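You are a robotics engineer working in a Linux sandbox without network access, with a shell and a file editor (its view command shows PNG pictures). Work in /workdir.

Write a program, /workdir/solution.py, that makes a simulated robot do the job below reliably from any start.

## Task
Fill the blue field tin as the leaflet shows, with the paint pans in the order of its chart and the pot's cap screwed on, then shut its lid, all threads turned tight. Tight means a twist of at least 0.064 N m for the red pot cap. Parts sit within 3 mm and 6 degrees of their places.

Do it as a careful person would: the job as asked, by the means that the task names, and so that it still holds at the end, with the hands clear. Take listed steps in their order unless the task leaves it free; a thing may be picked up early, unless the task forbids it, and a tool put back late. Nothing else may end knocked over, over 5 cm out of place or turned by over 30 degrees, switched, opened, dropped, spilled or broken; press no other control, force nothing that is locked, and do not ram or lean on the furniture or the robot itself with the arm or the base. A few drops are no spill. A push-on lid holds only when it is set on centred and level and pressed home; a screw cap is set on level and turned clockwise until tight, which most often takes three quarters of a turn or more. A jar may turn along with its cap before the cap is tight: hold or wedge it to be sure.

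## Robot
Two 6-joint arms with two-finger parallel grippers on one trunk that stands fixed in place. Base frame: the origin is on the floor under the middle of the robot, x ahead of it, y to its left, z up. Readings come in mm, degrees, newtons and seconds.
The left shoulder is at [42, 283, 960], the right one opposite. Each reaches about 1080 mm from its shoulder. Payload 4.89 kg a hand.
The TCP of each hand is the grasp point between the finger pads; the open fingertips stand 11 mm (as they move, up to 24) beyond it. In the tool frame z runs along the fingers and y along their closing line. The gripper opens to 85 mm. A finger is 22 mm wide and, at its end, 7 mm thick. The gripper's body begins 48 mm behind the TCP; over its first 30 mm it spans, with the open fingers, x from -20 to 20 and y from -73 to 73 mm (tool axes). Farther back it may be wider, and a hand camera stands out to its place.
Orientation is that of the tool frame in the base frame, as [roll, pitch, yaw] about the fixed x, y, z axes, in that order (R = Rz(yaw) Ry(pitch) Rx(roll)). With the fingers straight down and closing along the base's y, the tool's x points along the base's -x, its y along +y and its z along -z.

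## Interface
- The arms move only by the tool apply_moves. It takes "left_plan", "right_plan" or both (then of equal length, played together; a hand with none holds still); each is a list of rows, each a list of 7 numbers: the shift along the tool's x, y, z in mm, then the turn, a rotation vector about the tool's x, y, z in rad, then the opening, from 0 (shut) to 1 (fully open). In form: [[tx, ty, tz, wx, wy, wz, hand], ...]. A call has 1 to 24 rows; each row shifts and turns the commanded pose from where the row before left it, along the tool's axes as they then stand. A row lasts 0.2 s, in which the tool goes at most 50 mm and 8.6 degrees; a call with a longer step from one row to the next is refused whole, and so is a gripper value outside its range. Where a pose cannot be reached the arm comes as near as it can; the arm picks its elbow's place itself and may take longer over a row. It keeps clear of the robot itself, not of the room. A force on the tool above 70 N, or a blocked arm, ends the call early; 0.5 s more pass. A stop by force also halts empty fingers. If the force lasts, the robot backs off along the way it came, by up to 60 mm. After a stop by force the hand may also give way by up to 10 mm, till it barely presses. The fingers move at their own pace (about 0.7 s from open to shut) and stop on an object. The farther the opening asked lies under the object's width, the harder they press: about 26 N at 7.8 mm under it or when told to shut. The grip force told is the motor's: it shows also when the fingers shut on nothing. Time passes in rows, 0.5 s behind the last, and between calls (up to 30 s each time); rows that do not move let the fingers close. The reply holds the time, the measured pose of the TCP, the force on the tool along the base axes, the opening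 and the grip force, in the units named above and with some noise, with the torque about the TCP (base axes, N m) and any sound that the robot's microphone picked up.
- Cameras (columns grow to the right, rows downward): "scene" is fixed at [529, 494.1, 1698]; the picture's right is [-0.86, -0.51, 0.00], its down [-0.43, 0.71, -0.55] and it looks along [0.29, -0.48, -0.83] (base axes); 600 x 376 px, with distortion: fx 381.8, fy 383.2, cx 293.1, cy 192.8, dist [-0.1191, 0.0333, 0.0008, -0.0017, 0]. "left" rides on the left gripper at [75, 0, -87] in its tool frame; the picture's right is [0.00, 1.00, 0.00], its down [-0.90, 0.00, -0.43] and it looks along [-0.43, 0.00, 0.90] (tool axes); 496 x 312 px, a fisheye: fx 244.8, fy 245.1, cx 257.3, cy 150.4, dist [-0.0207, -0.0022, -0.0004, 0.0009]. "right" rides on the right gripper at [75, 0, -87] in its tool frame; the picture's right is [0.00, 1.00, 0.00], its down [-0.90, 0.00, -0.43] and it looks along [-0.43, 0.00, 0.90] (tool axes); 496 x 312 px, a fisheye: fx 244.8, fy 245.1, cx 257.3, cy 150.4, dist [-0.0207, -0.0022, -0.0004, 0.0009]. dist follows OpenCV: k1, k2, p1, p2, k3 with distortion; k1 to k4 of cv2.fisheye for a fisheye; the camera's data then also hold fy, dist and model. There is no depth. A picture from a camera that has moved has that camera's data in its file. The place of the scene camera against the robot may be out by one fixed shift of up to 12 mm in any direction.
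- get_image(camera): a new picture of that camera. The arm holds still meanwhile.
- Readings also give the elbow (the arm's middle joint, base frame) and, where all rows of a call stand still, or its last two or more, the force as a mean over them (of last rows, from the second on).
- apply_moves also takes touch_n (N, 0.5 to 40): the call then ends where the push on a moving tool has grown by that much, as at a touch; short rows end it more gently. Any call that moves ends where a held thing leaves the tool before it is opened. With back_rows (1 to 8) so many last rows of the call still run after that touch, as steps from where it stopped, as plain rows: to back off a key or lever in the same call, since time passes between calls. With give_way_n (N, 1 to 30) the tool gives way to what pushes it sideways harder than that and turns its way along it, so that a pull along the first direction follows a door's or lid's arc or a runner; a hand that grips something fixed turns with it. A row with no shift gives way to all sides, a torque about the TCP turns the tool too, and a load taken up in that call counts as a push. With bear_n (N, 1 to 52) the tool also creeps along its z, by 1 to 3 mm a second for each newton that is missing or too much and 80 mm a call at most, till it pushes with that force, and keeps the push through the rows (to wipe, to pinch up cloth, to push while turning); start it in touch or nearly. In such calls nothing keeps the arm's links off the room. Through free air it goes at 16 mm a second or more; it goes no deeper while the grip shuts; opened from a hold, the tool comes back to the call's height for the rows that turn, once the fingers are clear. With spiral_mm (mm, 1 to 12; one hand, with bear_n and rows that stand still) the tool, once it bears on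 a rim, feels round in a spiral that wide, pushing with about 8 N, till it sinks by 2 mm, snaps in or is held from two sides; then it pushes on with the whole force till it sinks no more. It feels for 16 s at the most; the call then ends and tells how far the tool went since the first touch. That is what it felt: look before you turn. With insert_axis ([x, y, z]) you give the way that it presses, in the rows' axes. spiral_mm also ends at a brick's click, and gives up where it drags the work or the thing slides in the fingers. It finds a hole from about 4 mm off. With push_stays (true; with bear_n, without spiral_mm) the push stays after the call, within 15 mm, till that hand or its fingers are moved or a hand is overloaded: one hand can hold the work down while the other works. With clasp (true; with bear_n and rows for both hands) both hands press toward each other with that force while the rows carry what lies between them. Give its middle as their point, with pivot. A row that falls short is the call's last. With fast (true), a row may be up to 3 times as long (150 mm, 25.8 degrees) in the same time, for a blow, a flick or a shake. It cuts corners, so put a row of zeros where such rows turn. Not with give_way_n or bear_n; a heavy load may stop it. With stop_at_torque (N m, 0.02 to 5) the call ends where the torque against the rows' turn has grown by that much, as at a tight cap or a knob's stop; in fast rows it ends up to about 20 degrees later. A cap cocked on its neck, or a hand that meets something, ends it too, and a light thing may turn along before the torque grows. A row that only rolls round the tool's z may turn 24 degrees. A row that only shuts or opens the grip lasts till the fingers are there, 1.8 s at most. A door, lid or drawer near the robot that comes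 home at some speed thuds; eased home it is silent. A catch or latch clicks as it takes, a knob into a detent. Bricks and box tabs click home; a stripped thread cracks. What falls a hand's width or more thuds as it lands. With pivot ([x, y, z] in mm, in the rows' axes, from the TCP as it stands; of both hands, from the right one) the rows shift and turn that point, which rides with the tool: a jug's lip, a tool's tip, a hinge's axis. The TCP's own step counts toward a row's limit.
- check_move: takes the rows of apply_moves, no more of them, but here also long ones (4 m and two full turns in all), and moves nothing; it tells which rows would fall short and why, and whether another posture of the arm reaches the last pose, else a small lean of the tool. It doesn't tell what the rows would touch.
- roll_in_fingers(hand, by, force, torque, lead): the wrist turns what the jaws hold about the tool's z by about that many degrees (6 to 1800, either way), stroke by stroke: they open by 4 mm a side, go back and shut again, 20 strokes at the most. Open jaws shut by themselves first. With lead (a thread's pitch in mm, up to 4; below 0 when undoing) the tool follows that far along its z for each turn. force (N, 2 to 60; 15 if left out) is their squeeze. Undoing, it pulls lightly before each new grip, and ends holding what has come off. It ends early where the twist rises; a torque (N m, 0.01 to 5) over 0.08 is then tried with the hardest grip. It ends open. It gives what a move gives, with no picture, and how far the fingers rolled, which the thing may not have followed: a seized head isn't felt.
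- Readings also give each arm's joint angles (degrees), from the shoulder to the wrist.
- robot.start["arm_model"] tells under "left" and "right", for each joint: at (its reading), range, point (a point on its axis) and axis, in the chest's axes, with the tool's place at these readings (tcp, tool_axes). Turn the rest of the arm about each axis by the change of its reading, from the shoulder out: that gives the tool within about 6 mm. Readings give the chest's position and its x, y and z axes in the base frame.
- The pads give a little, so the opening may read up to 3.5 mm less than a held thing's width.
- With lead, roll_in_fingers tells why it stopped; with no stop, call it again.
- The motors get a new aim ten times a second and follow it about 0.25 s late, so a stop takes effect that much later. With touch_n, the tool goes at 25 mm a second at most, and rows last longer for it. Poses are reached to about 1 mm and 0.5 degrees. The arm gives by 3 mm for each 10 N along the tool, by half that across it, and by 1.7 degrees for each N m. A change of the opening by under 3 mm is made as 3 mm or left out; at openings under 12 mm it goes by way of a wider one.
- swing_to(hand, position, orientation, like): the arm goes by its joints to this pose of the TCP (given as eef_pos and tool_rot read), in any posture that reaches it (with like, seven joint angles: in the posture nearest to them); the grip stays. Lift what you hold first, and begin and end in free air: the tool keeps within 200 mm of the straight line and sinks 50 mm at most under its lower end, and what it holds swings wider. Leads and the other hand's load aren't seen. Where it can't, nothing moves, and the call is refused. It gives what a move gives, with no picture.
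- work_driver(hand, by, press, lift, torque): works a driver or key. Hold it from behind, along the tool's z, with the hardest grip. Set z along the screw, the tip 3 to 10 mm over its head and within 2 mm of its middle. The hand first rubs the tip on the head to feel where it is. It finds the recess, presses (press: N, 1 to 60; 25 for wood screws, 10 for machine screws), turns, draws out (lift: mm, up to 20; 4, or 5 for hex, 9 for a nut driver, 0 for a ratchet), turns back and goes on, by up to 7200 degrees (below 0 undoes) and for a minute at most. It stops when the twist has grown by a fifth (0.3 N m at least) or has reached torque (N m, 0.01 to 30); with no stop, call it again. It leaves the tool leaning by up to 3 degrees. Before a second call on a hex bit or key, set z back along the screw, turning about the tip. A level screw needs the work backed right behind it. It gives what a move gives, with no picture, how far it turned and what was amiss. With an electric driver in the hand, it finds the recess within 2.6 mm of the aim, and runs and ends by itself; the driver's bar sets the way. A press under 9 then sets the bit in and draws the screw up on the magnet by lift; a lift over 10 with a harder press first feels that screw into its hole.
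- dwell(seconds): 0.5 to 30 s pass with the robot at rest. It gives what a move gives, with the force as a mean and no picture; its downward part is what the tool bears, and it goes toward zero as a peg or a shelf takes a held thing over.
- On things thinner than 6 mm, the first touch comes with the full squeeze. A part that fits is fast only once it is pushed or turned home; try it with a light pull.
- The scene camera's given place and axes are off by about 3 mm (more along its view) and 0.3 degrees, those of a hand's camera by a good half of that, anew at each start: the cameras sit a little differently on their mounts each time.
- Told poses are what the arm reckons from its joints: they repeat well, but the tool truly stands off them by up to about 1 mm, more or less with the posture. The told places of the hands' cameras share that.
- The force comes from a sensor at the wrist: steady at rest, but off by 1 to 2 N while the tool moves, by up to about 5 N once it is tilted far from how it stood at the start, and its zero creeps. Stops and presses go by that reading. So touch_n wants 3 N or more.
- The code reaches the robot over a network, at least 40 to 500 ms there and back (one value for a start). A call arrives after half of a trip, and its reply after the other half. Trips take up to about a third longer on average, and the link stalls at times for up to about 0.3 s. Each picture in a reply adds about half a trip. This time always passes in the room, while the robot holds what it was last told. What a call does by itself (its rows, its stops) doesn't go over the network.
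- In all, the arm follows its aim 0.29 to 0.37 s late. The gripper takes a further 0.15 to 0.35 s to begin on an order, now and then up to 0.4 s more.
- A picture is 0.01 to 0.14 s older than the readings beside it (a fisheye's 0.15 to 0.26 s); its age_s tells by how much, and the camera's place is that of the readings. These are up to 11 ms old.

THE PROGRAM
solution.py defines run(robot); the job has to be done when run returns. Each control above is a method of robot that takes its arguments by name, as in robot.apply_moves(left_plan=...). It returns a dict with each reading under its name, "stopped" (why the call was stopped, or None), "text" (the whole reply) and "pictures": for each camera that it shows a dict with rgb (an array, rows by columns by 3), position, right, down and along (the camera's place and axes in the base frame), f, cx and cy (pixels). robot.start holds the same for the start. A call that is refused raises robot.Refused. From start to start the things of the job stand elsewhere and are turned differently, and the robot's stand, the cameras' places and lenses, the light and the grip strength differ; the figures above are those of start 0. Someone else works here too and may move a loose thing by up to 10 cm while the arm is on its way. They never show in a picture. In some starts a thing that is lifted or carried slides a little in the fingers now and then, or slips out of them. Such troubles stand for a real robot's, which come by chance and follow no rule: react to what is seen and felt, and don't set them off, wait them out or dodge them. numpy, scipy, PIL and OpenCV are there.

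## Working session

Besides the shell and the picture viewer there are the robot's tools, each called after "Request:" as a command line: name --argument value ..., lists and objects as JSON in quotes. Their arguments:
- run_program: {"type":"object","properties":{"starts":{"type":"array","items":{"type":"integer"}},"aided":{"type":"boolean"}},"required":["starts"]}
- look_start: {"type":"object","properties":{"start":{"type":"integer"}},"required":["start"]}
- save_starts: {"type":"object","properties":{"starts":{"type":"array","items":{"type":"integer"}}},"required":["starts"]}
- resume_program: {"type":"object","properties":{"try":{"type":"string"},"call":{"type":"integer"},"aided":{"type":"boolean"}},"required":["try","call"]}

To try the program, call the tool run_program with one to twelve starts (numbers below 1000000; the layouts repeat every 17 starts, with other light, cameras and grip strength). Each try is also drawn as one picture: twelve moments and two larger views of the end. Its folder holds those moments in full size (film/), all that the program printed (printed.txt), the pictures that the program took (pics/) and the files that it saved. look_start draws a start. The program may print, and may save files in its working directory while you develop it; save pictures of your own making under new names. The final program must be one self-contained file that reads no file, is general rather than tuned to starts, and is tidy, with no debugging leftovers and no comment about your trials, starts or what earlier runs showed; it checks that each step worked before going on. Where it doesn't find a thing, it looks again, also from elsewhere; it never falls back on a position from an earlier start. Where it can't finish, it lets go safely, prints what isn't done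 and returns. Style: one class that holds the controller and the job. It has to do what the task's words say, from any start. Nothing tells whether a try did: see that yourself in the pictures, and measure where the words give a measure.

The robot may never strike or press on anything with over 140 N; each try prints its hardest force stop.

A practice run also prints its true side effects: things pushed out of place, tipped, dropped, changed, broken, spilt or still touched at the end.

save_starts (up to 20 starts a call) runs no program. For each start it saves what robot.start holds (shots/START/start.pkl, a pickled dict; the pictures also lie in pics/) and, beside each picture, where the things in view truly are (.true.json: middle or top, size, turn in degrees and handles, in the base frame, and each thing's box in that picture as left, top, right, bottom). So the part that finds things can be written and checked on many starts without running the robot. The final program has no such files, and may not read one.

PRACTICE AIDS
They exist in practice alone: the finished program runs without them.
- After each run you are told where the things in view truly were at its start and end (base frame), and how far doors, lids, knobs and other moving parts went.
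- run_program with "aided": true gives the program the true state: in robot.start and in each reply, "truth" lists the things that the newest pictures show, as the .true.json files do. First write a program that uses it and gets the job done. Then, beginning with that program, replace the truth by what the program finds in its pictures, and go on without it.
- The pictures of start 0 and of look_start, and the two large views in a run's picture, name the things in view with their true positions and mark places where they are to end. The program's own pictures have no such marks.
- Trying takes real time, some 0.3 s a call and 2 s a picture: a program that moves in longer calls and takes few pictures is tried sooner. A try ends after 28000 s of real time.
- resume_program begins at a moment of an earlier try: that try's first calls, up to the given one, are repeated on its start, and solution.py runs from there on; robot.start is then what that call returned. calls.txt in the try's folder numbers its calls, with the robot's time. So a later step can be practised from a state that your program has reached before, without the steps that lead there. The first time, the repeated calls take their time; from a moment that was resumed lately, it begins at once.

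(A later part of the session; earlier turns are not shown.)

```bash
cd /workdir; cat src/job.py
```

```text
HANDS = {"left": 1, "right": -1}
CARRY = 34.0
FOUND = 0.5
STROKE = 100.0
WRIST = 172.0
SEATED = 1.3
SQUEEZE = 6.0
TIGHT = 0.11
SPARE = 8.0


class Setback(Exception):
    """A step did not go as it should; the text tells what was seen or felt."""


class Packer:
    def __init__(self, robot):
        self.robot = robot
        self.arms = {}
        for name, side in HANDS.items():
            shoulder = np.add(robot.start["chest position"], robot.start["arm_model"][name]["point"][0])
            self.arms[name] = SimpleNamespace(name=name, side=side, shoulder=shoulder, opening=85.0,
                                              error=np.eye(4), level=None, load=None, held=None)
        self.read(robot.start)
        for arm in self.arms.values():
            arm.aim = arm.tool
            arm.mount = inverse(arm.tool) @ camera_pose(robot.start["pictures"][arm.name])
        self.arm = self.arms["left"]
        self.tin = self.mat = self.record = self.holder = None
        self.leaflet, self.fixtures, self.things, self.doubts, self.slots = [], [], [], [], make_slots()
        self.lid = LID_OPEN

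    # ---- moving and looking ----

    def read(self, reply):
        self.reply = reply
        for name, arm in self.arms.items():
            rotation = Rotation.from_euler("xyz", reply[name + "_tool_rot"], degrees=True).as_matrix()
            arm.tool, arm.width = pose(reply[name + "_eef_pos"], rotation), reply[name + "_grip_width"]
            arm.force, arm.torque = (np.array(reply[name + key]) for key in ("_contact_force", "_ft_torque"))

    def move(self, arm, *path, step=40.0, degrees=8.0, rest=0, **options):
        """Moves the hand through the poses, halting at each. Tells whether it got there without a stop."""
        poses = [arm.aim]
        for k, target in enumerate(path):
            poses += poses[-1:] * (k > 0) + self.between(arm, poses[-1], target, step, degrees)
        return self.play(arm, poses[1:] + poses[-1:] * rest, **options)

    def between(self, arm, A, B, step, degrees):
        """Poses on the way from A to B, turning the way round that the wrist allows."""
        ends = []
        for T in (A, B):
            (lean, yaw), wrist = lean_and_yaw(T), self.wrist(arm, T)
            ends.append(np.r_[T[:3, 3], lean, yaw + 360 * round((wrist.heading + wrist.roll - yaw) / 360)])
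        change = ends[1] - ends[0]
        rows = max(np.linalg.norm(change[:3]) / step, (np.linalg.norm(change[3:6]) + abs(change[6])) / degrees)
        return [pose(p[:3], turn(p[3:6], 1) @ turn(Z, p[6]) @ DOWN)
                for p in np.linspace(*ends, max(1, int(np.ceil(rows))) + 1)[1:]]

    def play(self, arm, poses, **options):
        """Sends one row for each pose; a push (bear_n) goes straight down. Tells whether nothing stopped the hand."""
        steps = [untwist(inverse(a) @ b) for a, b in zip([arm.aim] + poses, poses)]
        rows = [[*map(float, d[:3]), *map(float, np.radians(d[3:])), float(arm.opening) / 85] for d in steps]
        pushes = "bear_n" in options
        if pushes:
            options["insert_axis"] = (-arm.aim[2, :3]).tolist()
        for k in range(0, len(rows), 24):
            try:
                self.read(self.robot.apply_moves(**{arm.name + "_plan": rows[k:k + 24]}, **options))
            except self.robot.Refused as refusal:
                arm.aim = arm.tool
                raise Setback(f"a move was refused ({refusal})") from refusal
            short = not pushes and np.linalg.norm(arm.tool[:3, 3] - poses[:k + 24][-1][:3, 3]) > 15
            if short or self.reply["stopped"] or "out of reach" in self.reply["text"]:
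                arm.aim = arm.tool
                return False
        arm.aim = arm.tool if pushes else poses[-1]
        return True

    def go(self, arm, *path, **options):
        if not self.move(arm, *path, **options):
            raise Setback(f"the {arm.name} hand did not get through: {self.reply['stopped'] or 'out of reach'}")

    def feel(self, arm, target, step, touch_n):
        """Goes toward a pose. Gives the hand's place at a touch that a second try bears out; None if it got there."""
        touch = None
        while not self.move(arm, target, step=step, touch_n=touch_n):
            self.note("felt", (arm.tool[:3, 3] - target[:3, 3]), arm.force)  #dev
            if touch is not None and (arm.tool[:3, 3] - touch) @ unit(target[:3, 3] - touch) < 1.5:
                return touch
            touch = arm.tool[:3, 3]

    def trim(self, arm):
        """Takes out what the hand is off from its aim."""
        target = arm.aim
        for _ in range(2):
            error = untwist(inverse(arm.tool) @ target)
            if np.linalg.norm(error[:3]) < 0.5 and np.linalg.norm(error[3:]) < 0.7:
                break
            arm.aim = arm.tool
            self.go(arm, target, rest=1)

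    def set_grip(self, arm, opening):
        arm.opening = min(85.0, opening)
        if not self.move(arm, rest=1):
            self.move(arm, rest=1)

    def look(self, arm):
        """Takes a picture. Its place is tied to the hand's own reading, by which the hand is steered."""
        picture = self.robot.get_image(camera=arm.name)["pictures"][arm.name]
        tool = pose(arm.tool[:3, 3], (camera_pose(picture) @ inverse(arm.mount))[:3, :3])
        view = make_view(picture, tool, arm.mount, arm.width, arm.error)
        view.mat = self.mat and mat_colour(view, self.mat, self.blocks(self.things))
        self.log(arm, picture)  #dev
        return view

    def look_from(self, arm, T, opening=85.0):
        """Takes a picture from the pose, or from a near one that the hand can get to."""
        arm.opening = opening
        inward = unit((arm.shoulder - T[:3, 3]) * [1, 1, 0])
        self.travel(arm, *(self.eased(arm, shifted(T, d * (Z + inward))) for d in (0, 20, 40)))
        return self.look(arm)

    def eased(self, arm, T):
        """A pose near the given one that is within reach and clear."""
        for _ in range(60):
            outward, roll = unit((T[:3, 3] - arm.shoulder) * [1, 1, 0]), self.wrist(arm, T).roll
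            hand = self.hand_boxes(arm, T, gripper_boxes(arm.opening))
            if abs(roll) > WRIST - SPARE:
                T = T @ pose(rotation=turn(Z, 3 * np.sign(roll)))
            elif not self.reaches(arm, T, SPARE):
                leaning = pose(T[:3, 3], turn(np.cross(outward, Z), 4) @ T[:3, :3])
                T = leaning if lean_of(T) < 22 else shifted(T, -8 * outward)
            elif self.tin is not None and gap(hand, self.obstacles()) < 8:
                T = shifted(T, 8 * Z)
            else:
                break
        return T

    def wrist(self, arm, T):
        """For a pose of the hand: the heading of the arm, the roll of its last joint, and the joint at which the
        forearm meets the wrist, with its y axis across the arm."""
        centre = T[:3, 3] - 242 * T[:3, 2]
        x, y, _ = centre - arm.shoulder
        heading = np.arctan2(y, x) + arm.side * np.arcsin(min(1, 133.9 / np.hypot(x, y)))
        across = np.array([-np.sin(heading), np.cos(heading), 0])
        link = unit(np.cross(T[:3, 2], across))
        roll = np.arctan2(-link @ T[:3, 1], -link @ T[:3, 0])
        return SimpleNamespace(heading=np.degrees(heading), roll=np.degrees(roll),
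                               joint=pose(centre - 99.7 * link, np.c_[link, across, np.cross(link, across)]))

    def reaches(self, arm, T, spare=0):
        """Whether the arm, with its elbow up, reaches a pose with something to spare (mm and half degrees)."""
        wrist = self.wrist(arm, T)
        stretch = np.linalg.norm(np.cross(wrist.joint[:3, 3] - arm.shoulder, wrist.joint[:3, 1]))
        return stretch < 812 - spare and abs(wrist.roll) < WRIST - spare / 2

    def body(self, arm):
        """The boxes of the gripper and of its load, in the tool's frame."""
        load = [moved_boxes(arm.held, KINDS[arm.load.kind].box)] if arm.load else []
        return np.vstack([gripper_boxes(max(arm.opening, arm.width)), *load])

    def hand_boxes(self, arm, T, body):
        """The boxes of a hand at a pose, with those of its wrist."""
        joints = box(-60, 60, -50 * arm.side, 185 * arm.side, -50, 50, self.wrist(arm, T).joint)
        return np.vstack([moved_boxes(T, body), joints])

    def blocks(self, things):
        """The boxes of the tin and of some parts."""
        return np.vstack([moved_boxes(self.tin, tin_boxes(self.lid)), boxes_of(things)])

    def obstacles(self, *without):
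        others = [t for t in self.things if not any(t is w for w in without)]
        holder = [self.hand_boxes(self.holder, self.holder.tool, gripper_boxes(LID_JAWS))] if self.holder else []
        return np.vstack([self.blocks(others), *self.fixtures, *holder])

    def ways(self, start, target):
        """Ways from one pose to another, the plain ones first: straight, over the top, round the front of the lid,
        and the same after drawing the hand back at either end."""
        def in_front(T):
            return shifted(T, -max(0, apply(inverse(self.tin), T[:3, 3])[0] + 20) * self.tin[:3, 0])

        for out, back in sorted(itertools.product((0, 70, 150), repeat=2), key=sum):
            ends = backed_off(start, out), backed_off(target, back)
            top = max(T[2, 3] for T in ends)
            for level in (None, top, top + 30, self.tin[2, 3] + 175, top + 70, top + 130):
                a, b = (T if level is None else pose([*T[:2, 3], level], T[:3, :3]) for T in ends)
                for detour in ([], [in_front(a)], [in_front(b)], [in_front(a), in_front(b)]):
                    path = [start, ends[0], a, *detour, b, ends[1], target]
                    yield [q for p, q in zip(path, path[1:]) if not np.allclose(p, q)] or [target]

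    def route(self, arm, start, target, body, world):
        """The first way between two poses that keeps the boxes of the hand clear; None if there is none."""
        def clearance(T):
            return gap(self.hand_boxes(arm, T, body), world)

        need, spare = min(6, clearance(start), clearance(target)) - 0.5, 0 if self.reaches(arm, start) else -9
        for path in self.ways(start, target):
            poses = (T for p, q in zip([start] + path, path) for T in self.between(arm, p, q, 8, 5))
            if all(self.reaches(arm, T, spare) and clearance(T) > need for T in poses):
                return path

    def travel(self, arm, *targets):
        """Goes to the first of the poses to which a way keeps the hand and its load clear of everything known."""
        if self.tin is None:
            return self.go(arm, targets[0], rest=2)
        for target in targets:
            path = self.route(arm, arm.aim, target, self.body(arm), self.obstacles(arm.load))
            if path:
                return self.go(arm, *path, step=30 if arm.load else 40, rest=2)
        raise Setback(f"the {arm.name} hand has no free way")

    def use(self, arm):
        """Makes room for one arm and takes over the height of the mat as that arm has felt it."""
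        if self.arm is not arm and self.arm is not self.holder:
            self.travel(self.arm, self.waiting_pose(self.arm))
        self.arm = arm
        if arm.level is not None:
            self.mat.pose[2, 3] = arm.level
            self.set_tin(shifted(self.tin, (arm.level - self.tin[2, 3]) * Z))

    def other(self, arm):
        return self.arms["right" if arm.name == "left" else "left"]

    def waiting_pose(self, arm):
        _, y, z = (0, 0, 790) if self.mat is None else self.mat.pose[:3, 3]
        return downward([470, y + 450 * arm.side, z + 250])

    def may_work(self, arm, point):
        """Whether the hand can work at a point without getting near the other, waiting hand."""
        return arm is not self.holder and arm.side * apply(inverse(self.mat.pose), point)[1] > -240

    def serves(self, arm, point):
        """Whether the hand can work at a point from straight above."""
        return self.may_work(arm, point) and all(self.reaches(arm, downward(point + z * Z), SPARE) for z in (15, 80))

    # ---- finding things ----

    def facing(self):
        """1 if the open tin faces the robot, -1 if it has its hinge toward the robot."""
        return np.sign(self.tin[0, 0])

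    def over_tin(self, arm, x, y, z, yaw=0):
        """A pose of the hand in the tin's frame, with y counted toward the arm's own side."""
        return self.tin @ downward([x, y * arm.side * self.facing(), z], yaw)

    def yaw_over_tin(self, T):
        return lean_and_yaw(inverse(self.tin) @ T)[1]

    def in_tin(self, T):
        return bool((np.abs(apply(inverse(self.tin), T[:3, 3])[:2]) < [62, 117]).all())

    def behind_lid(self, half_width=190):
        return area_at(self.tin, 160, 0, 120, half_width)

    def set_tin(self, tin):
        for thing in self.things:
            if self.in_tin(thing.pose):
                thing.pose = tin @ inverse(self.tin) @ thing.pose
        self.tin = tin

    def search_tin(self, arm):
        """Looks for the tin from high up, from several places if need be, and once more from above where it seems
        to be. The camera looks along the hinge, so that the chart shows whichever way round the tin stands."""
        height = arm.level or 760

        def look_at(x, y, z):
            found = find_tin(self.look_from(arm, downward([x, y, height + z], -90 * arm.side), arm.opening), height)
            self.note("search tin", found.support, found.evidence, None if found.pose is None else (found.pose[:3, 3], round(yaw_of(found.pose))))  #dev
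            return found

        for x, y in ((750, 80), (700, -40), (820, -20), (660, 130), (800, 180), (600, 0), (750, -140)):
            rough = look_at(x, y * arm.side, 290)
            if rough.pose is not None:
                found = look_at(*rough.pose[:2, 3], 235)
                if found.support > FOUND:
                    found.pose[2, 3] = arm.level or found.pose[2, 3]
                    return self.set_tin(found.pose)
        raise Setback("the tin is not to be seen")

    def track_tin(self, views, spread=3.0, height=0.01):
        """Measures the tin's pose anew, helped by the pans that sit in it; fails if it is not where it was."""
        filled = [slot for slot in self.slots if slot.kind == "pan" and slot.thing]
        seated = [placed(shifted(slot.pose, -6.5 * Z), PAINT_EDGES[::2]) for slot in filled]
        found = fit(np.vstack([TIN_EDGES, *seated]), self.tin, views,
                    [spread, spread, height, 0.01, 0.01, spread / 2], (5, 3, 2, 1.5, 1, 1),
                    moved_boxes(pose(-2 * Z), boxes_of(self.things)))
        self.note("tin", found.support, untwist(inverse(self.tin) @ found.pose)[[0, 1, 5]])  #dev
        if found.support > FOUND:
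            self.set_tin(found.pose)
        return found.support > FOUND

    def calibrate_arm(self, arm):
        """Measures how the hand's camera sits, and feels the height of the tin's floor. Fails if the tin moves."""
< truncated lines 297-742 >
..., self.obstacles(arm.load, self.under(slot)), 0)
        if goal is None:
            raise Setback(f"the {slot.name} does not go in as it is held")
        return goal @ grip

    def hover(self, arm, slot):
        """Brings the load over its slot, and measures both in one picture."""
        rise = max(CARRY - slot.pose[2, 3] + KINDS[slot.kind].size[2] / 2, 18)
        for _ in range(3):
            self.travel(arm, shifted(self.seat_for(arm, slot), rise * Z))
            view = self.look(arm)
            self.track_load(arm, view)
            if self.track_tin([view]):
                return
            self.search_tin(arm)
        raise Setback("the tin cannot be measured")

    def insert(self, arm, thing, slot):
        for attempt in range(2):
            if attempt:
                self.go(arm, shifted(arm.aim, 20 * Z), step=10)
            self.hover(arm, slot)
            height = self.press_in(arm, self.seat_for(arm, slot))
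            if height < SEATED or slot.kind == "cap" and height < 3:
                break
        if height > 6:
            raise Setback(f"the {slot.name} does not go down into its place")
        if slot.kind == "cap":
            self.screw(arm)
        self.release(arm)
        side = np.sign(slot.pose[1, 3] if abs(slot.pose[1, 3]) > 20 else -self.yaw_over_tin(arm.aim))
        record = self.look_inside(arm, side or 1)
        self.check(thing, slot, record.views, KINDS[slot.kind].leeway)
        if slot.thing is not None:
            self.record = record

    def turn_cap(self, arm, degrees, rest=0, **options):
        """Turns the held cap clockwise about its axis while bearing on it. Tells whether nothing stopped that."""
        axis = pose(apply(arm.tool, arm.held[:3, 3]))
        angles = np.linspace(0, degrees, int(degrees / 7) + 2)[1:]
        path = [axis @ pose(rotation=turn(Z, -a)) @ inverse(axis) @ arm.aim for a in angles]
        return self.play(arm, path + path[-1:] * rest, bear_n=8, **options)

    def free_turn(self, arm, way):
        """How far the hand can turn clockwise (way 1) or back (way -1) before its wrist or the lid stops it.
        A leaning hand would swing its wrist out, so it only starts the thread."""
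        limit = min(WRIST - 3 + way * self.wrist(arm, arm.aim).roll, STROKE + way * self.yaw_over_tin(arm.aim))
        return np.clip(limit, 0, 10 if way > 0 and lean_of(arm.aim) > 6 else np.inf)

    def screw(self, arm):
        """Screws the held cap on, stroke by stroke. Once it gets stiff, small steps go on till the twist is tight."""
        width, free = KINDS["cap"].size[0], arm.torque[2]
        for _ in range(14):
            if not self.turn_cap(arm, self.free_turn(arm, 1), stop_at_torque=0.06):
                self.note("stiff", arm.tool[:3, 3] - self.tin[:3, 3], lean_and_yaw(arm.tool)[1], 100 * arm.torque)  #dev
                twists = []
                while len(twists) < 15 and self.free_turn(arm, 1) > 0:
                    self.turn_cap(arm, 2, rest=4)
                    twists.append(arm.torque[2] - free)
                    self.note("step", lean_and_yaw(arm.tool)[1], arm.force, 100 * arm.torque, 100 * free)  #dev
                    if len(twists) > 1 and min(twists[-2:]) > TIGHT:
                        return
            self.note("stroke", arm.tool[:3, 3] - self.tin[:3, 3], lean_and_yaw(arm.tool)[1], arm.force, 100 * arm.torque)  #dev
            self.set_grip(arm, width + 10)
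            above = [*apply(arm.tool, arm.held[:3, 3])[:2], self.tin[2, 3] + 24.5 + fingertip(width)]
            self.go(arm, downward(above, lean_and_yaw(arm.aim)[1] + self.free_turn(arm, -1)))
            self.trim(arm)
            free = arm.torque[2]
            self.set_grip(arm, width - SQUEEZE)
            arm.held[:2, 3] = 0
        raise Setback("the cap does not get tight")

    def check(self, thing, slot, views, leeway):
        """Measures a part that was put into a slot, and marks the slot as filled only if it sits well."""
        kind = KINDS[thing.kind]
        goal = min((T for _, T in self.goals(slot)), key=lambda T: np.linalg.norm(untwist(inverse(T) @ thing.pose)))
        goal = shifted(goal, -THREAD * Z * (slot.kind == "cap"))
        blocks = self.blocks([t for t in self.things if t is not thing and t is not self.under(slot)])
        found = None
        for start in [goal] + [goal @ pose(2 * Z, turn(axis, 12)) for axis in (X, -X, Y, -Y)]:
            other = fit(kind.seated, start, views, [2, 2, 2, 6, 6, 4], (4, 3, 2, 1.5, 1, 1), blocks)
            if found is None or other.support > found.support + 0.1:
                found = other
        off = untwist(inverse(goal) @ found.pose) * [1, 1, 1, slot.kind != "brush", 1, kind.turns > 0]
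        edge_lifted = off[2] + np.radians(np.abs(off[3:5])) @ kind.size[1::-1] / 2 > 1
        off[3:5] *= edge_lifted
        self.note("check", slot.name, found.support, off)  #dev
        sits = found.support > FOUND and (np.linalg.norm(off.reshape(2, 3), axis=1) < leeway).all()
        slot.thing = thing if sits else None
        thing.pose, thing.flat = (goal, True) if sits else (found.pose, False)
        if found.support < FOUND:
            raise Setback(f"the {slot.name} is not to be seen in its place")

    def set_aside(self, arm, goal):
        target = goal @ inverse(arm.held)
        self.travel(arm, shifted(target, CARRY * Z))
        self.lower(arm, target, 8)
        self.release(arm)

    def bring(self, thing, slot):
        if over_edge(self.behind_lid(), thing.pose[:3, 3]) > 0:
            self.open_lid()
        elif self.holder is None and self.facing() > 0 and over_edge(self.behind_lid(110), thing.pose[:3, 3]) < -25:
            self.lower_lid(self.arms_near(thing.pose)[1])
        plan = self.approach(thing, slot)
        self.pick(plan.arm, thing, plan)
        if plan.direct:
            self.insert(plan.arm, thing, slot)
        else:
            self.set_aside(plan.arm, plan.goal)
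            self.use(self.arms_near(plan.goal)[0])
            self.take_stock(self.side_of(self.arm), self.survey_views(self.arm, self.mat.pose))
            self.open_lid()

    def let_go(self):
        """After a setback: draws the hand back, and puts down on the mat whatever it still holds."""
        arm, thing = self.arm, self.arm.load
        if thing is not None:
            thing.pose = arm.tool @ arm.held
            if not self.holds(arm):
                arm.load = None
        if arm is not self.holder:
            self.move(arm, backed_off(arm.tool, 20), shifted(backed_off(arm.tool, 20), 20 * Z), step=10, touch_n=10)
        if arm.load is not None:
            R = (downward([0, 0, 0]) @ arm.held)[:3, :3]
            self.set_aside(arm, pose(self.free_spots(arm, arm, thing)[0] + half_height(thing.kind, R) * Z, R))

    def find_tin_again(self, arm):
        self.open_lid()
        self.use(arm)
        if not self.track_tin([self.look_from(arm, self.over_tin(arm, -30, 20, 170))]):
            self.search_tin(arm)

    def search_side(self, arm, lost, again):
        """Looks anew at this arm's side of the table, and with more care round the place where a part was lost."""
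        self.find_tin_again(arm)
        views = self.survey_views(arm, self.mat.pose, again)
        if lost is not None and not self.in_tin(lost.pose) and self.arms_near(lost.pose)[0] is arm:
            above = np.r_[lost.pose[:2, 3], self.tin[2, 3] + 150]
            views += [self.look_from(arm, downward(above, yaw)) for yaw in (80, -80)]
        self.take_stock(self.side_of(arm), views)

    def search_behind(self):
        """Has one hand hold the lid down while the other looks at what the lid has hidden."""
        if self.holder is None:
            self.lower_lid(self.hand_for_lid(list(self.arms.values())))
        arm = self.other(self.holder)
        self.use(arm)
        views = [self.look_from(arm, self.over_tin(arm, x, y, 120, yaw * arm.side * self.facing()))
                 for x, y, yaw in ((110, 90, 0), (170, 70, -80), (150, -20, -65))]
        self.take_stock(self.behind_lid(), views)

    def find_again(self, slot, lost, again):
        """Looks for a slot's part, first where it was last known to be and then everywhere else."""
        near, far = self.arms_near(lost.pose if lost else self.arm.tool)
        self.things = [t for t in self.things if t is not lost]
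        searches = {1: lambda: self.search_side(near, lost, again), 3: lambda: self.search_side(far, lost, again),
                    0 if self.holder else 4: self.search_behind}
        if lost is not None:
            searches[0 if self.in_tin(lost.pose) else 2] = lambda: self.search_inside(lost)
        for rank in sorted(searches):
            searches[rank]()
            if self.part_for(slot) is not None:
                return
        self.doubts.clear()

    def fill(self, slot):
        """Tries to put the slot's part in, with a fresh look after each setback."""
        last, upset, searches = None, False, 0
        self.doubts.clear()
        for _ in range(12):
            try:
                if upset:
                    self.let_go()
                if upset or self.part_for(slot) is None:
                    self.find_again(slot, last, searches)
                upset = False
                if self.part_for(slot) is None:
                    searches += 1
                else:
                    last = self.part_for(slot)
                    self.bring(last, slot)
            except Setback as setback:
                print(f"Trying again: {setback}.")
                self.note("SETBACK", setback)  #dev
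                upset = True
            if slot.thing is not None or searches == 3:
                break
        if upset:
            self.let_go()
        self.save(slot.name)  #dev

    def fill_all(self, slots):
        """Fills the empty slots kind by kind; what does not work gets a second turn after the others of its kind."""
        for kind in KINDS:
            group = [slot for slot in slots if slot.kind == kind]
            for slot in 2 * group:
                if slot.thing is None:
                    self.fill(slot)
            for slot in group:
                if slot.thing is None:
                    raise Setback(f"the {slot.name} could not be put in")

    def inspect(self):
        """Checks once more all that is in the tin; the pot is judged by its cap, which hides it."""
        self.find_tin_again(self.arm)
        views = [view for side in (1, -1) for view in self.look_inside(self.arm, side).views]
        for slot in self.slots:
            if slot.thing is not None and slot.kind != "pot":
                self.check(slot.thing, slot, views, (3, 6))

    def hold_for(self, arm, degrees, drawn):
        return self.tin @ lid_hold(degrees, drawn, arm.side * self.facing(), self.facing())

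    def hand_for_lid(self, arms):
        """The first of the arms that can get to the open lid; the very first if none can."""
        def gets_there(arm):
            hold = self.hold_for(arm, LID_OPEN, 0.5)
            return self.reaches(arm, hold, SPARE) and self.route(
                arm, self.waiting_pose(arm), backed_off(hold, 55), gripper_boxes(LID_JAWS), self.obstacles())

        return next(filter(gets_there, arms), arms[0])

    def lead_lid(self, holds):
        """Leads the lid through some holds, each an angle and which finger lies against the lid."""
        arm = self.holder
        path = [arm.aim] + [self.hold_for(arm, *hold) for hold in holds]
        self.play(arm, [T for a, b in zip(path, path[1:]) for T in self.between(arm, a, b, 5, 4)], touch_n=12)

    def lower_lid(self, arm):
        """Takes the open lid's side loosely between the jaws and eases it down till it rests on the lower finger."""
        self.find_tin_again(arm)
        arm.opening = LID_JAWS
        self.travel(arm, backed_off(self.hold_for(arm, LID_OPEN, 0.5), 55))
        self.holder, self.lid = arm, LID_LOW
        self.lead_lid([(LID_OPEN, 0.5), *((angle, 1) for angle in np.linspace(LID_OPEN, 65, 9)),
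                       *((angle, 0) for angle in (55, 47, 39, 31, LID_LOW))])

    def leave_lid(self, degrees):
        arm, self.holder, self.lid = self.holder, None, degrees
        self.go(arm, backed_off(arm.aim, 55), step=10)
        return arm

    def open_lid(self):
        """If a hand holds the lid down, it leads the lid back to its stop."""
        if self.holder is not None:
            self.use(self.holder)
            self.lead_lid([*((angle, 0) for angle in np.linspace(LID_LOW, LID_OPEN, 13)), (LID_OPEN, 0.5)])
            self.find_tin_again(self.leave_lid(LID_OPEN))

    def shut_lid(self):
        """Eases the lid down, and feels whether it is home."""
        arm = self.hand_for_lid(sorted(self.arms.values(), key=lambda a: np.linalg.norm(a.shoulder - self.tin[:3, 3])))
        self.lower_lid(arm)
        self.lead_lid([(angle, 0) for angle in (16, 11, 7, 4)])
        self.go(arm, shifted(arm.aim, 15 * arm.side * self.facing() * self.tin[:3, 1]), step=3)
        self.leave_lid(LID_OPEN)
        spot = downward(self.over_tin(arm, -30 - 15 * self.facing(), 70, LID_TOP + fingertip(0))[:3, 3])
        arm.opening = 0
        self.go(arm, shifted(arm.aim, 40 * Z), shifted(spot, 60 * Z), rest=2)
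        if self.feel(arm, shifted(spot, -5 * Z), 5, 4) is not None:
            self.move(arm, rest=8, bear_n=6)
        height = arm.tool[2, 3] - spot[2, 3]
        self.note("lid", height)  #dev
        self.go(arm, shifted(spot, 60 * Z))
        if height < -2:
            raise Setback("the lid has not come down")
        self.lid = 0 if height < 2 else LID_LOW

    def park(self):
        self.open_lid()
        for arm in sorted(self.arms.values(), key=lambda a: a is not self.arm):
            self.travel(arm, self.waiting_pose(arm))

    def persist(self, step):
        """Does a step, and begins it anew after a setback, twice at most."""
        for _ in range(2):
            try:
                return step()
            except Setback as setback:
                print(f"Trying again: {setback}.")
                self.note("SETBACK", setback)  #dev
                self.let_go()
        step()

    def run(self):
        try:
            self.persist(self.prepare)
            self.fill_all(self.slots[:-1])
            self.persist(self.inspect)
            self.fill_all(self.slots)
            self.persist(self.shut_lid)
        except Setback as setback:
            print(f"Giving up: {setback}.")
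        try:
            if self.lid != 0:
                self.let_go()
            self.persist(self.park)
        except Setback as setback:
            print(f"The hands may not be clear: {setback}.")
        undone = [f"the {slot.name} is not in its place" for slot in self.slots if slot.thing is None]
        undone += ["the lid is not shut"] * (self.lid != 0)
        print(f"Not done: {'; '.join(undone)}." if undone else "The tin is filled and shut.")


def run(robot):
    Packer(robot).run()
```

```bash
cd /workdir; sed -n 295,540p src/job.py
```

```text
    def calibrate_arm(self, arm):
        """Measures how the hand's camera sits, and feels the height of the tin's floor. Fails if the tin moves."""
        views = []
        for y, z, yaw in ((20, 180, 0), (10, 75, 85), (10, 75, 0), (10, 75, -85)):
            views.append(self.look_from(arm, self.over_tin(arm, -20, y, z, yaw), 38))
            if not self.track_tin(views[-1:], 6, 5):
                return False
        tin, _, support = calibrate(views, self.tin, False)
        spot = tin @ downward([-27 * self.facing(), 0.8, FLOOR + fingertip(38)])
        self.travel(arm, shifted(spot, 45 * Z))
        self.go(arm, shifted(spot, 12 * Z), rest=1)
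        touch = self.feel(arm, shifted(spot, -10 * Z), 1.5, 4)
        self.go(arm, shifted(spot, 45 * Z))
        if touch is None:
            return False
        tin[2, 3] = touch[2] - fingertip(arm.width) - FLOOR
        self.tin, arm.error, support = calibrate(views, tin, True)
        self.note("calibrated", untwist(self.tin), untwist(arm.error), support)  #dev
        views.append(self.look_from(arm, self.tin @ downward([35, 12, 165])))
        if not (support > FOUND and self.track_tin(views[-1:])):
            return False
        arm.level, arm.chart = self.tin[2, 3], (self.tin.copy(), [views[0], views[-1]])
        return True

    def survey_views(self, arm, frame, again=0):
        places = ([(-30, 200, 175, 0), (-30, 370, 175, 0), (30, 285, 175, 0)],
                  [(0, 190, 140, -50), (60, 260, 140, 60), (0, 440, 160, 0), (-50, 300, 140, 0)],
                  [(-50, 60, 190, 0), (50, 200, 170, -70), (40, 420, 170, 40), (-60, 480, 200, 0)])[again % 3]
        return [self.look_from(arm, frame @ downward([x, y * arm.side, z], yaw * arm.side)) for x, y, z, yaw in places]

    def side_of(self, arm):
        return area_at(self.mat.pose, 35, 250 * arm.side, 195, 250)

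    def take_stock(self, area, views):
        """Replaces what is known of the loose parts in an area by what the views show."""
        views, blocks = [v for v in views if v.mat is not None], self.blocks([])
        seen = []
        for view in views:
            for spot in spots(view, self.mat, area, np.vstack([blocks, *self.leaflet])):
                if spot.width > 8 and 15 < spot.length < 190 and not self.in_tin(pose(spot.point)) and all(
                        np.linalg.norm(spot.point - s.point) > 6 for s in seen):
                    seen.append(spot)
        found = [recognise("brush", brush_guesses(s, self.mat), views, blocks) for s in seen
                 if s.length > 80 and s.width < 35]
        found += [recognise(kind, guesses(kind, s, self.mat), views, blocks) for s in seen if s.length < 62
                  for kind in KINDS if kind != "brush"]
        self.things = [t for t in self.things if self.in_tin(t.pose) or over_edge(area, t.pose[:3, 3]) > 0]
        for thing in sorted(found, key=lambda f: -f.evidence):
            if thing.support > FOUND and thing.evidence > 8:
                self.add(thing, views)

    def add(self, thing, views):
        """Takes up a newly seen part, unless something known is in its place or close looks there have failed."""
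        known = boxes_of(self.things) if self.in_tin(thing.pose) else self.blocks(self.things)
        if gap(boxes_of([thing]), np.vstack([known, *self.leaflet])) < -6:
            return
        if thing.kind != "pan" and any(t.kind == thing.kind for t in self.things):
            return
        if sum(np.linalg.norm(thing.pose[:3, 3] - point) < 10 for point in self.doubts) > 1:
            return
        self.refit(thing, views)
        self.things.append(thing)
        self.note("found", thing.kind, apply(inverse(self.tin), thing.pose[:3, 3]), tilt_of(thing.pose), thing.support)  #dev

    def look_inside(self, arm, side):
        """A record of the tin's contents: two views from above one of its ends."""
        for _ in range(2):
            views = [self.look_from(arm, self.tin @ downward([x, 20 * side, 85], -yaw * side))
                     for x, yaw in ((-35, 75), (15, 105))]
            if self.track_tin(views):
                return SimpleNamespace(arm=arm, side=side, tin=self.tin.copy(), views=views)
            self.search_tin(arm)
        raise Setback("the tin cannot be measured")

    def search_inside(self, lost):
        """Looks for a part that has fallen into the tin, where the tin differs from its last record."""
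        arm = self.record.arm
        self.open_lid()
        self.use(arm)
        now = self.look_inside(arm, self.record.side)
        spot = new_spot(self.record, now)
        self.note("new spot", spot and (apply(inverse(self.tin), spot.point), spot.length, spot.width))  #dev
        if spot is not None:
            views = now.views + [self.look_from(arm, downward(spot.point + 75 * Z, yaw)) for yaw in (75 * now.side, 0)]
            found = recognise(lost.kind, fallen_guesses(lost.kind, spot), views, self.blocks(self.things), 3)
            self.note("inside", found.support, found.evidence, untwist(inverse(self.tin) @ found.pose), tilt_of(found.pose))  #dev
            found.paint = lost.paint
            if found.support > FOUND:
                self.add(found, views)

    def refit(self, thing, views):
        """Measures the pose of a lying part anew, helped by what it must be lying on."""
        edges, blocks = KINDS[thing.kind].edges, self.blocks([t for t in self.things if t is not thing])
        reaches = (5, 3, 2, 1.5, 1, 1)
        best = fit(edges, thing.pose, views, [3, 3, 1.5, 4, 4, 6], reaches, blocks)
        thing.flat = thing.kind == "brush"
        if thing.kind == "brush":
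            best.pose = unrolled(best.pose)
        elif not self.in_tin(thing.pose):
            best.evidence -= 8 + 0.2 * abs(best.evidence)
            for T, flat in [*rests(thing.kind, best.pose, self.mat), *rests(thing.kind, thing.pose, self.mat)]:
                spread = [3, 3, 0.1, 0.1, 0.1, 6] if flat else [3, 3, 0.3, 2, 2, 6]
                found = fit(edges, T, views, spread, reaches, blocks)
                found.evidence += 5 * flat
                if found.evidence > best.evidence:
                    best, thing.flat = found, flat
        thing.pose, thing.support = best.pose, best.support
        paint = paint_of(thing.pose, views, blocks)
        thing.paint = thing.paint if paint is None else paint

    def arms_near(self, T):
        """Both arms, first the one on whose side of the mat the pose lies."""
        return sorted(self.arms.values(), key=lambda arm: -arm.side * apply(inverse(self.mat.pose), T[:3, 3])[1])

    def prepare(self):
        """Finds the tin, the mat, the leaflet and the parts, and reads the chart in the lid."""
        left, right = self.arms.values()
        self.park()
        self.arm, self.things = left, []
        self.search_tin(left)
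        frame, surveys = self.tin @ pose(40 * X, turn(Z, 90 - 90 * self.facing())), {}
        for arm in (left, right):
            self.arm = arm
            for attempt in itertools.count():
                if self.calibrate_arm(arm):
                    break
                if attempt == 3:
                    raise Setback("the tin could not be measured")
                self.search_tin(arm)
            surveys[arm.name] = self.survey_views(arm, frame)
            if arm is left:
                self.travel(arm, frame @ downward([-90, 340, 175]))
        views, blocks = sum(surveys.values(), []), self.blocks([])
        self.mat = area_at(frame, 0, 0, 90, 330)
        for view in views:
            view.mat = mat_colour(view, self.mat, blocks)
        self.mat = find_mat(views, frame, blocks)
        self.mat.pose[2, 3] = right.level
        self.leaflet = leaflet_boxes(views, self.mat, blocks)
        self.fixtures = [box(-400, 600, -900, 900, -50, -MAT_THICKNESS, self.mat.pose),
                         box(*np.c_[-self.mat.half, self.mat.half].ravel(), -MAT_THICKNESS, 0, self.mat.pose),
                         *self.leaflet]
        for arm in (left, right):
            self.mat.pose[2, 3] = arm.level
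            self.take_stock(self.side_of(arm), surveys[arm.name])
        self.read_chart()
        self.use(right)
        self.record = self.look_inside(right, -self.facing())
        for thing in self.things:
            if thing.kind == "brush":
                self.fixtures += [box(x - 4, x + 4, -12, 12, -12, 3, thing.pose) for x in (-50, 50)]

    def read_chart(self):
        for slot, (x, y, z) in zip(self.slots, SWATCHES):
            colours = []
            for tin, views in (arm.chart for arm in self.arms.values()):
                for view in views:
                    view.mat = mat_colour(view, self.mat, moved_boxes(tin, tin_boxes(LID_OPEN)))
                colours.append(face_colour(tin @ lid_pose(LID_OPEN) @ pose([x, y, 0]), z, -1, views))
            colours = [c for c in colours if c is not None]
            if not colours:
                raise Setback("the chart in the lid could not be read")
            slot.swatch = np.mean(colours, axis=0)

    def part_for(self, slot):
        """The loose part that belongs in a slot; pans are shared out by their likeness to the chart."""
        loose = [t for t in self.things if t.kind == slot.kind and not any(s.thing is t for s in self.slots)]
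        if slot.kind != "pan" or not loose:
            return loose[0] if loose else None
        empty = [s for s in self.slots if s.kind == "pan" and s.thing is None]
        gaps = np.array([[min(5, colour_gap(t.paint, s.swatch)) for t in loose] for s in empty])
        for i, j in zip(*linear_sum_assignment(gaps ** 2 - [4 * t.support for t in loose])):
            if empty[i] is slot and gaps[i, j] < 4:
                self.note("colour gap", gaps[i, j], np.sort(gaps[i])[:2])  #dev
                return loose[j]

    # ---- planning ----

    def awkwardness(self, arm, T, widths, world, wanted, exits, spare):
        """A cost for working the fingers between two widths at a pose and leaving it by the given shifts. It is
        infinite if that cannot be done with `spare` mm of reach and a tenth as much room."""
        if lean_of(T) > 68 - spare or not all(self.reaches(arm, shifted(T, d), spare) for d in (0, *exits)):
            return np.inf
        body = np.vstack([gripper_boxes(widths[0])[:8:4], gripper_boxes(widths[1])])
        clearance = min(gap(self.hand_boxes(arm, shifted(T, d), body), world) for d in (0, *exits))
        if clearance < 0.15 * spare - 0.7:
            return np.inf
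        return 3 * max(0, wanted - clearance) + 0.1 * lean_of(T) + 0.005 * abs(lean_and_yaw(T)[1])

    def best_goal(self, arm, grip, width, goals, world, spare):
        """The best of the poses, each with a cost, in which a part held by that grip could be set down."""
        best = (np.inf, None)
        for cost, goal in goals:
            T = goal @ grip
            if cost + 0.15 * lean_of(T) < best[0] and not (self.in_tin(goal) and lean_of(T) > 40 - spare):
                cost += 0.05 * lean_of(T) + self.awkwardness(arm, T, (width - 2, width + 5), world, 2,
                                                             [15 * Z, 32 * Z], spare)
                best = min(best, (cost, goal), key=lambda b: b[0])
        return best

    def plan(self, arm, thing, goals, crosswise, under=None):
        """The best way to take a part so that it can be set down in one of the goals; None if there is none."""
        kind, world = KINDS[thing.kind], self.obstacles(thing)
        world_at_goal = self.obstacles(thing, under)
        options = [(cost + 0.1 * lean_of(thing.pose @ S @ grip), n, S, grip, width)
                   for n, (cost, grip, width) in enumerate(grasps(thing.kind, crosswise)) for S in kind.alike
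                   if lean_of(thing.pose @ S @ grip) <= 60]
        best, places = SimpleNamespace(cost=np.inf), {}
        for cost, n, S, grip, width in sorted(options, key=lambda o: o[0]):
            if cost >= best.cost:
                break
            if n not in places:
                places[n] = self.best_goal(arm, grip, width, goals, world_at_goal, SPARE)
            T = thing.pose @ S @ grip
            cost += places[n][0] - 0.1 * lean_of(T)
            for margin, extra in ((14, 0), (8, 2), (4, 5)):
                if cost + extra < best.cost:
                    total = cost + extra + self.awkwardness(arm, T, (width - 2, width + margin), world, 3,
                                                            [-20 * T[:3, 2], -45 * T[:3, 2], 20 * Z, 40 * Z], SPARE)
                    if total < best.cost:
                        best = SimpleNamespace(cost=total, turned=S, grip=grip, width=width, opening=width + margin,
                                               goal=places[n][1])
        return best if best.cost < np.inf and self.has_ways(arm, thing, best, world_at_goal) else None

    def has_ways(self, arm, thing, plan, world):
        """Whether the hand can get to a part, and on with it, as a plan has it."""
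        at_part, body = thing.pose @ plan.turned @ plan.grip, gripper_boxes(plan.opening)
        loaded = np.vstack([gripper_boxes(plan.width), moved_boxes(inverse(plan.grip), KINDS[thing.kind].box)])
        return (self.route(arm, self.waiting_pose(arm), backed_off(at_part, 45), body, world) and self.route(
            arm, shifted(at_part, CARRY * Z), shifted(plan.goal @ plan.grip, CARRY * Z), loaded, world))

    def goals(self, slot):
        place = self.tin @ slot.pose
        if slot.kind == "cap":
            place[:2, 3] = apply(self.under(slot).pose, 12 * Z)[:2]
        return [(0, place @ S) for S in KINDS[slot.kind].alike]

    def under(self, slot):
        """The pot, for the slot of the cap."""
        return next(s.thing for s in self.slots if s.kind == "pot") if slot.kind == "cap" else None

    def direct_plan(self, arm, thing, slot):
        """A plan to take a part straight to its slot. The cap is left to an arm that can stand upright over it."""
        point = apply(self.tin, slot.pose[:3, 3])
        if self.holder or slot.kind == "cap" and self.serves(self.other(arm), point) > self.serves(arm, point):
            return None
```

```bash
cd /workdir; sed -n 540,745p src/job.py
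```

```text
            return None
        return self.plan(arm, thing, self.goals(slot), False, self.under(slot))

    def free_spots(self, arm, taker, thing):
        """Places on the mat with room for one arm to set a part down and for the same or the other to take it."""
        world = np.vstack([self.blocks([t for t in self.things if t is not thing]), *self.fixtures[2:]])
        ys = np.outer(sorted({arm.side, taker.side}), np.arange(100, 331, 10.0)).ravel()
        chosen = []

        def rating(p):
            room = gap(box(-1, 1, -1, 1, 0, 99, pose(p))[None], world)
            return (room > 22, self.serves(arm, p) + self.serves(taker, p),
                    min(70, room) - 0.02 * np.linalg.norm(p - thing.pose[:3, 3]))

        points = grid(self.mat.pose, np.arange(-70, 61, 10.0), ys, 0).reshape(-1, 3)
        for point in sorted(points, key=rating, reverse=True):
            if all(np.linalg.norm(point - other) > 35 for other in chosen):
                chosen.append(point)
        return chosen[:4]

    def onward_cost(self, arm, thing, slot, T):
        """The cost of taking a part straight to its slot if it lay at the pose T."""
        lying, thing.pose = thing.pose, T
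        plan = self.may_work(arm, T[:3, 3]) and self.direct_plan(arm, thing, slot)
        thing.pose = lying
        return plan.cost if plan else np.inf

    def staging_goals(self, taker, thing, slot, spot, attitudes):
        """Poses, each with a cost, in which to set a part down; from a slant it drops onto its nearest face."""
        kind, goals = KINDS[thing.kind], []
        period, slants = 360 // (kind.turns or 12), [(0, X), *itertools.product((15, 30), (X, -X, Y, -Y))]
        for yaw in range(0, period, 30):
            onward = 0
            if attitudes is UPRIGHT and not self.holder:
                onward = self.onward_cost(taker, thing, slot, pose(spot + kind.size[2] / 2 * Z, turn(Z, yaw)))
                onward = onward if thing.flat and tilt_of(thing.pose) < 45 else min(onward, 40)
            for (slant, axis), more, attitude in itertools.product(slants, range(0, 360, period), attitudes):
                R = turn(Z, yaw + more) @ turn(axis, slant) @ attitude
                goals.append((onward + 0.15 * slant, pose(spot + half_height(thing.kind, R) * Z, R)))
        return sorted((goal for goal in goals if goal[0] < np.inf), key=lambda goal: goal[0])

    def staging_plan(self, arm, thing, slot, attitudes):
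        """A plan to set a part aside in one of the attitudes, for the other arm if the slot is far for this one."""
        takers, plans = [arm], []
        if not (self.holder or self.serves(arm, apply(self.tin, slot.pose[:3, 3]))):
            takers.append(self.other(arm))
        for taker in takers:
            for spot in self.free_spots(arm, taker, thing):
                goals = self.staging_goals(taker, thing, slot, spot, attitudes)
                plan = goals and self.plan(arm, thing, goals, True)
                if plan and plan.cost < 20:
                    return plan
                plans += [plan] if plan else []
        return min(plans, key=lambda plan: plan.cost, default=None)

    # ---- handling ----

    def choose_plan(self, thing, slot):
        """A plan for one of the arms to take a part to its slot or, where one grip cannot do that, to a place from
        which it can be done. Where the lid is in the way, the other hand holds it down."""
        arms = self.arms_near(thing.pose)
        for attitudes, arm in itertools.product(([], UPRIGHT, TOPPLED), arms):
            if not self.may_work(arm, thing.pose[:3, 3]) or attitudes is TOPPLED and tilt_of(thing.pose) < 45:
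                continue
            plan = self.staging_plan(arm, thing, slot, attitudes) if attitudes else self.direct_plan(arm, thing, slot)
            if plan:
                plan.arm, plan.direct = arm, not attitudes
                self.note("PLAN", slot.name, arm.name, plan.direct, plan.cost, "flat" * thing.flat, np.r_[lean_and_yaw(thing.pose @ plan.turned @ plan.grip)], np.r_[lean_and_yaw(plan.goal @ plan.grip)], plan.opening, inverse(plan.grip)[:3, 3])  #dev
                return plan
        if self.holder is arms[1] or over_edge(self.behind_lid(), thing.pose[:3, 3]) > 0:
            raise Setback(f"the {slot.name} cannot be taken where it lies")
        self.lower_lid(arms[1])
        return self.choose_plan(thing, slot)

    def approach(self, thing, slot):
        """Brings a hand over a part, looking again from near by. Gives the plan for taking it."""
        views = []

        def measure():
            before = thing.pose
            self.refit(thing, views)
            change = np.linalg.norm(untwist(inverse(before) @ thing.pose).reshape(2, 3), axis=1)
            self.note("close look", thing.support, "flat" * thing.flat, tilt_of(thing.pose), untwist(inverse(before) @ thing.pose))  #dev
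            if thing.support < FOUND - 0.05 or change[0] > 10:
                self.doubts.append(before[:3, 3])
                raise Setback(f"the {slot.name} is not where it was")
            if self.part_for(slot) is not thing:
                raise Setback(f"from near by the {slot.name} has another colour")
            return (change < [3, 5]).all()

        if not thing.flat:
            self.use(next(arm for arm in self.arms_near(thing.pose) if arm is not self.holder))
            views += [self.look_from(self.arm, downward(thing.pose[:3, 3] + 85 * Z, yaw), 50) for yaw in (70, -70)]
            measure()
        for _ in range(3):
            plan = self.choose_plan(thing, slot)
            self.use(plan.arm)
            plan.arm.opening = plan.opening
            self.travel(plan.arm, backed_off(thing.pose @ plan.turned @ plan.grip, 45))
            views.append(self.look(plan.arm))
            if measure():
                return plan
        raise Setback(f"the {slot.name} cannot be measured")

    def grip_at(self, arm, thing, plan):
        """Shuts the fingers on a part. Gives the pose of the hand in which the part sits as planned."""
        target = thing.pose @ plan.turned @ plan.grip
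        if self.feel(arm, target, 4, 6) is not None:
            raise Setback(f"the fingers meet something on their way to the {thing.kind}")
        self.trim(arm)
        self.set_grip(arm, plan.width - SQUEEZE)
        self.note("gripped", arm.width, self.reply[arm.name + "_grasp_force"], untwist(inverse(target) @ arm.tool))  #dev
        if not (self.holds(arm) and plan.width - SQUEEZE < arm.width < plan.width + 3):
            self.set_grip(arm, plan.opening)
            raise Setback(f"the fingers did not shut well on the {thing.kind}")
        return target

    def pick(self, arm, thing, plan):
        """Grips a part and lifts it. A narrow grip on the round brush is above its middle, and is made anew lower."""
        self.go(arm, backed_off(thing.pose @ plan.turned @ plan.grip, 18))
        target = self.grip_at(arm, thing, plan)
        for _ in range(2):
            if thing.kind == "brush" and arm.width < plan.width - 0.55:
                self.set_grip(arm, plan.opening)
                thing.pose = shifted(thing.pose, -1.2 * Z)
                target = self.grip_at(arm, thing, plan)
        off = (inverse(arm.tool) @ target)[:3, 3]
        arm.load, arm.held = thing, shifted(inverse(plan.grip), off * [1, 0, 1])
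        self.lift(arm, thing)
        self.track_load(arm, self.look(arm))

    def lift(self, arm, thing):
        """Lifts the load to where it is carried. If there is room, it is taken away from the table's edge as well."""
        rise = max(15, self.tin[2, 3] + CARRY + half_height(thing.kind, thing.pose[:3, :3]) - thing.pose[2, 3]) * Z
        from_edge = apply(inverse(self.mat.pose), thing.pose[:3, 3])[0] + self.mat.half[0]
        way = shifted(arm.aim, 15 * Z), shifted(arm.aim, rise + (55 - from_edge) * self.mat.pose[:3, 0])
        inward = from_edge < 35 and all(gap(self.hand_boxes(arm, T, self.body(arm)), self.obstacles(thing)) > 4
                                        for T in self.between(arm, *way, 6, 5))
        self.note("lift", from_edge, inward)  #dev
        self.go(arm, *(way if inward else [shifted(arm.aim, rise)]), step=25 if inward else 15, rest=2)

    def holds(self, arm):
        return self.reply[arm.name + "_grasp_force"] > 1 and arm.width > arm.opening + 0.3

    def track_load(self, arm, view):
        """Measures how the held part sits between the fingers, where it may have slid down or swung."""
        thing, frame = arm.load, view.tool
        down, fits = -frame[2, :3] * [1, 0, 1], []
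        for slid, swung in ((0, 0), (4, 0), (8, 0), (0, 15), (0, -15), (4, 15), (4, -15)):
            start = frame @ pose(arm.held[:3, 3] + slid * down, turn(Y, swung) @ arm.held[:3, :3])
            found = fit(KINDS[thing.kind].edges, start, [view], [2, 0.4, 0.5, 0.5, 3, 1], (5, 3, 2, 1.5, 1, 1),
                        axes=frame[:3, :3])
            stray = np.linalg.norm(found.pose[:3, 3] - start[:3, 3])
            fits.append((found.support - 0.04 * stray - 0.01 * slid - 0.25 * bool(slid or swung), found))
        best = max(fits, key=lambda f: f[0])[1]
        self.note("held", best.support, untwist(inverse(frame) @ best.pose @ inverse(pose(rotation=arm.held[:3, :3]))) - [*arm.held[:3, 3], 0, 0, 0])  #dev
        if best.support < FOUND - 0.15:
            raise Setback("the part is not between the fingers as it should be")
        thing.pose, arm.held = best.pose, inverse(frame) @ best.pose

    def lower(self, arm, target, beyond=3.0):
        """Lowers the load over the target till it touches."""
        self.go(arm, pose([*target[:2, 3], arm.aim[2, 3]], target[:3, :3]))
        if self.feel(arm, shifted(target, 7 * Z), 5, 5) is None:
            self.trim(arm)
            self.move(arm, shifted(target, -beyond * Z), step=1.5, touch_n=4)

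    def press_in(self, arm, target):
        """Presses the load into its place. Where it stays on a rim, the side push of the rim's bevel or else the
        torque tells which way it has to go. Gives how far above the target it ends."""
        aim, press = target, KINDS[arm.load.kind].press
        for attempt in range(3):
            if attempt:
                self.go(arm, shifted(arm.aim, 5 * Z), step=3)
            self.lower(arm, aim)
            touch = arm.tool[:3, 3] - target[:3, 3]  #dev
            force, torque = arm.force, arm.torque
            self.move(arm, rest=9, bear_n=press)
            if not self.holds(arm):
                raise Setback(f"the {arm.load.kind} has slipped out of the fingers")
            force, torque, height = arm.force - force, arm.torque - torque, arm.tool[2, 3] - target[2, 3]
            self.note("pressed", touch, arm.tool[:3, 3] - target[:3, 3], force, 100 * torque, lean_and_yaw(target)[1])  #dev
            if height < SEATED:
                break
            side_push = force * [1, 1, 0]
            way = 0.8 * unit(side_push) if np.linalg.norm(side_push) > 0.2 * press else 1.6 * unit(np.cross(torque, Z))
            aim = pose([*arm.tool[:2, 3], target[2, 3]] + way, target[:3, :3])
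        return height

    def release(self, arm, rise=35.0):
        arm.load.pose = arm.tool @ arm.held
        self.set_grip(arm, arm.opening + SQUEEZE + 5)
        arm.load = None
        self.go(arm, shifted(arm.aim, rise * Z), step=10, rest=2)

    def seat_for(self, arm, slot):
        """The pose of the hand that puts its load into the slot."""
        grip, goals = inverse(arm.held), []
        for _, goal in self.goals(slot):
            yaw = self.yaw_over_tin(goal @ grip)
            wanted = self.yaw_over_tin(arm.aim) if self.in_tin(arm.aim) else 0 if slot.kind == "cap" else yaw
            goals.append((0.2 * abs(yaw - wanted), goal))
        _, goal = self.best_goal(arm, grip, arm.width, goals, self.obstacles(arm.load, self.under(slot)), 0)
        if goal is None:
            raise Setback(f"the {slot.name} does not go in as it is held")
        return goal @ grip
```

```bash
cd /workdir; python - <<'E'
from PIL import Image
ids=[596,598,600,603,605,607]
ims=[Image.open(f'runs/035_start147/pics/{i}_scene.png').convert('RGB') for i in ids]
w,h=ims[0].size
box=(150,60,450,300)
S=2
out=Image.new('RGB',(3*600,2*480))
for k,im in enumerate(ims):
    out.paste(im.crop(box).resize((600,480),Image.LANCZOS),((k%3)*600,(k//3)*480))
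out.save('pics/r147.png')
ims[1].resize((1200,752),Image.LANCZOS).save('pics/r147b.png')
E
```

```text
(no output)
```

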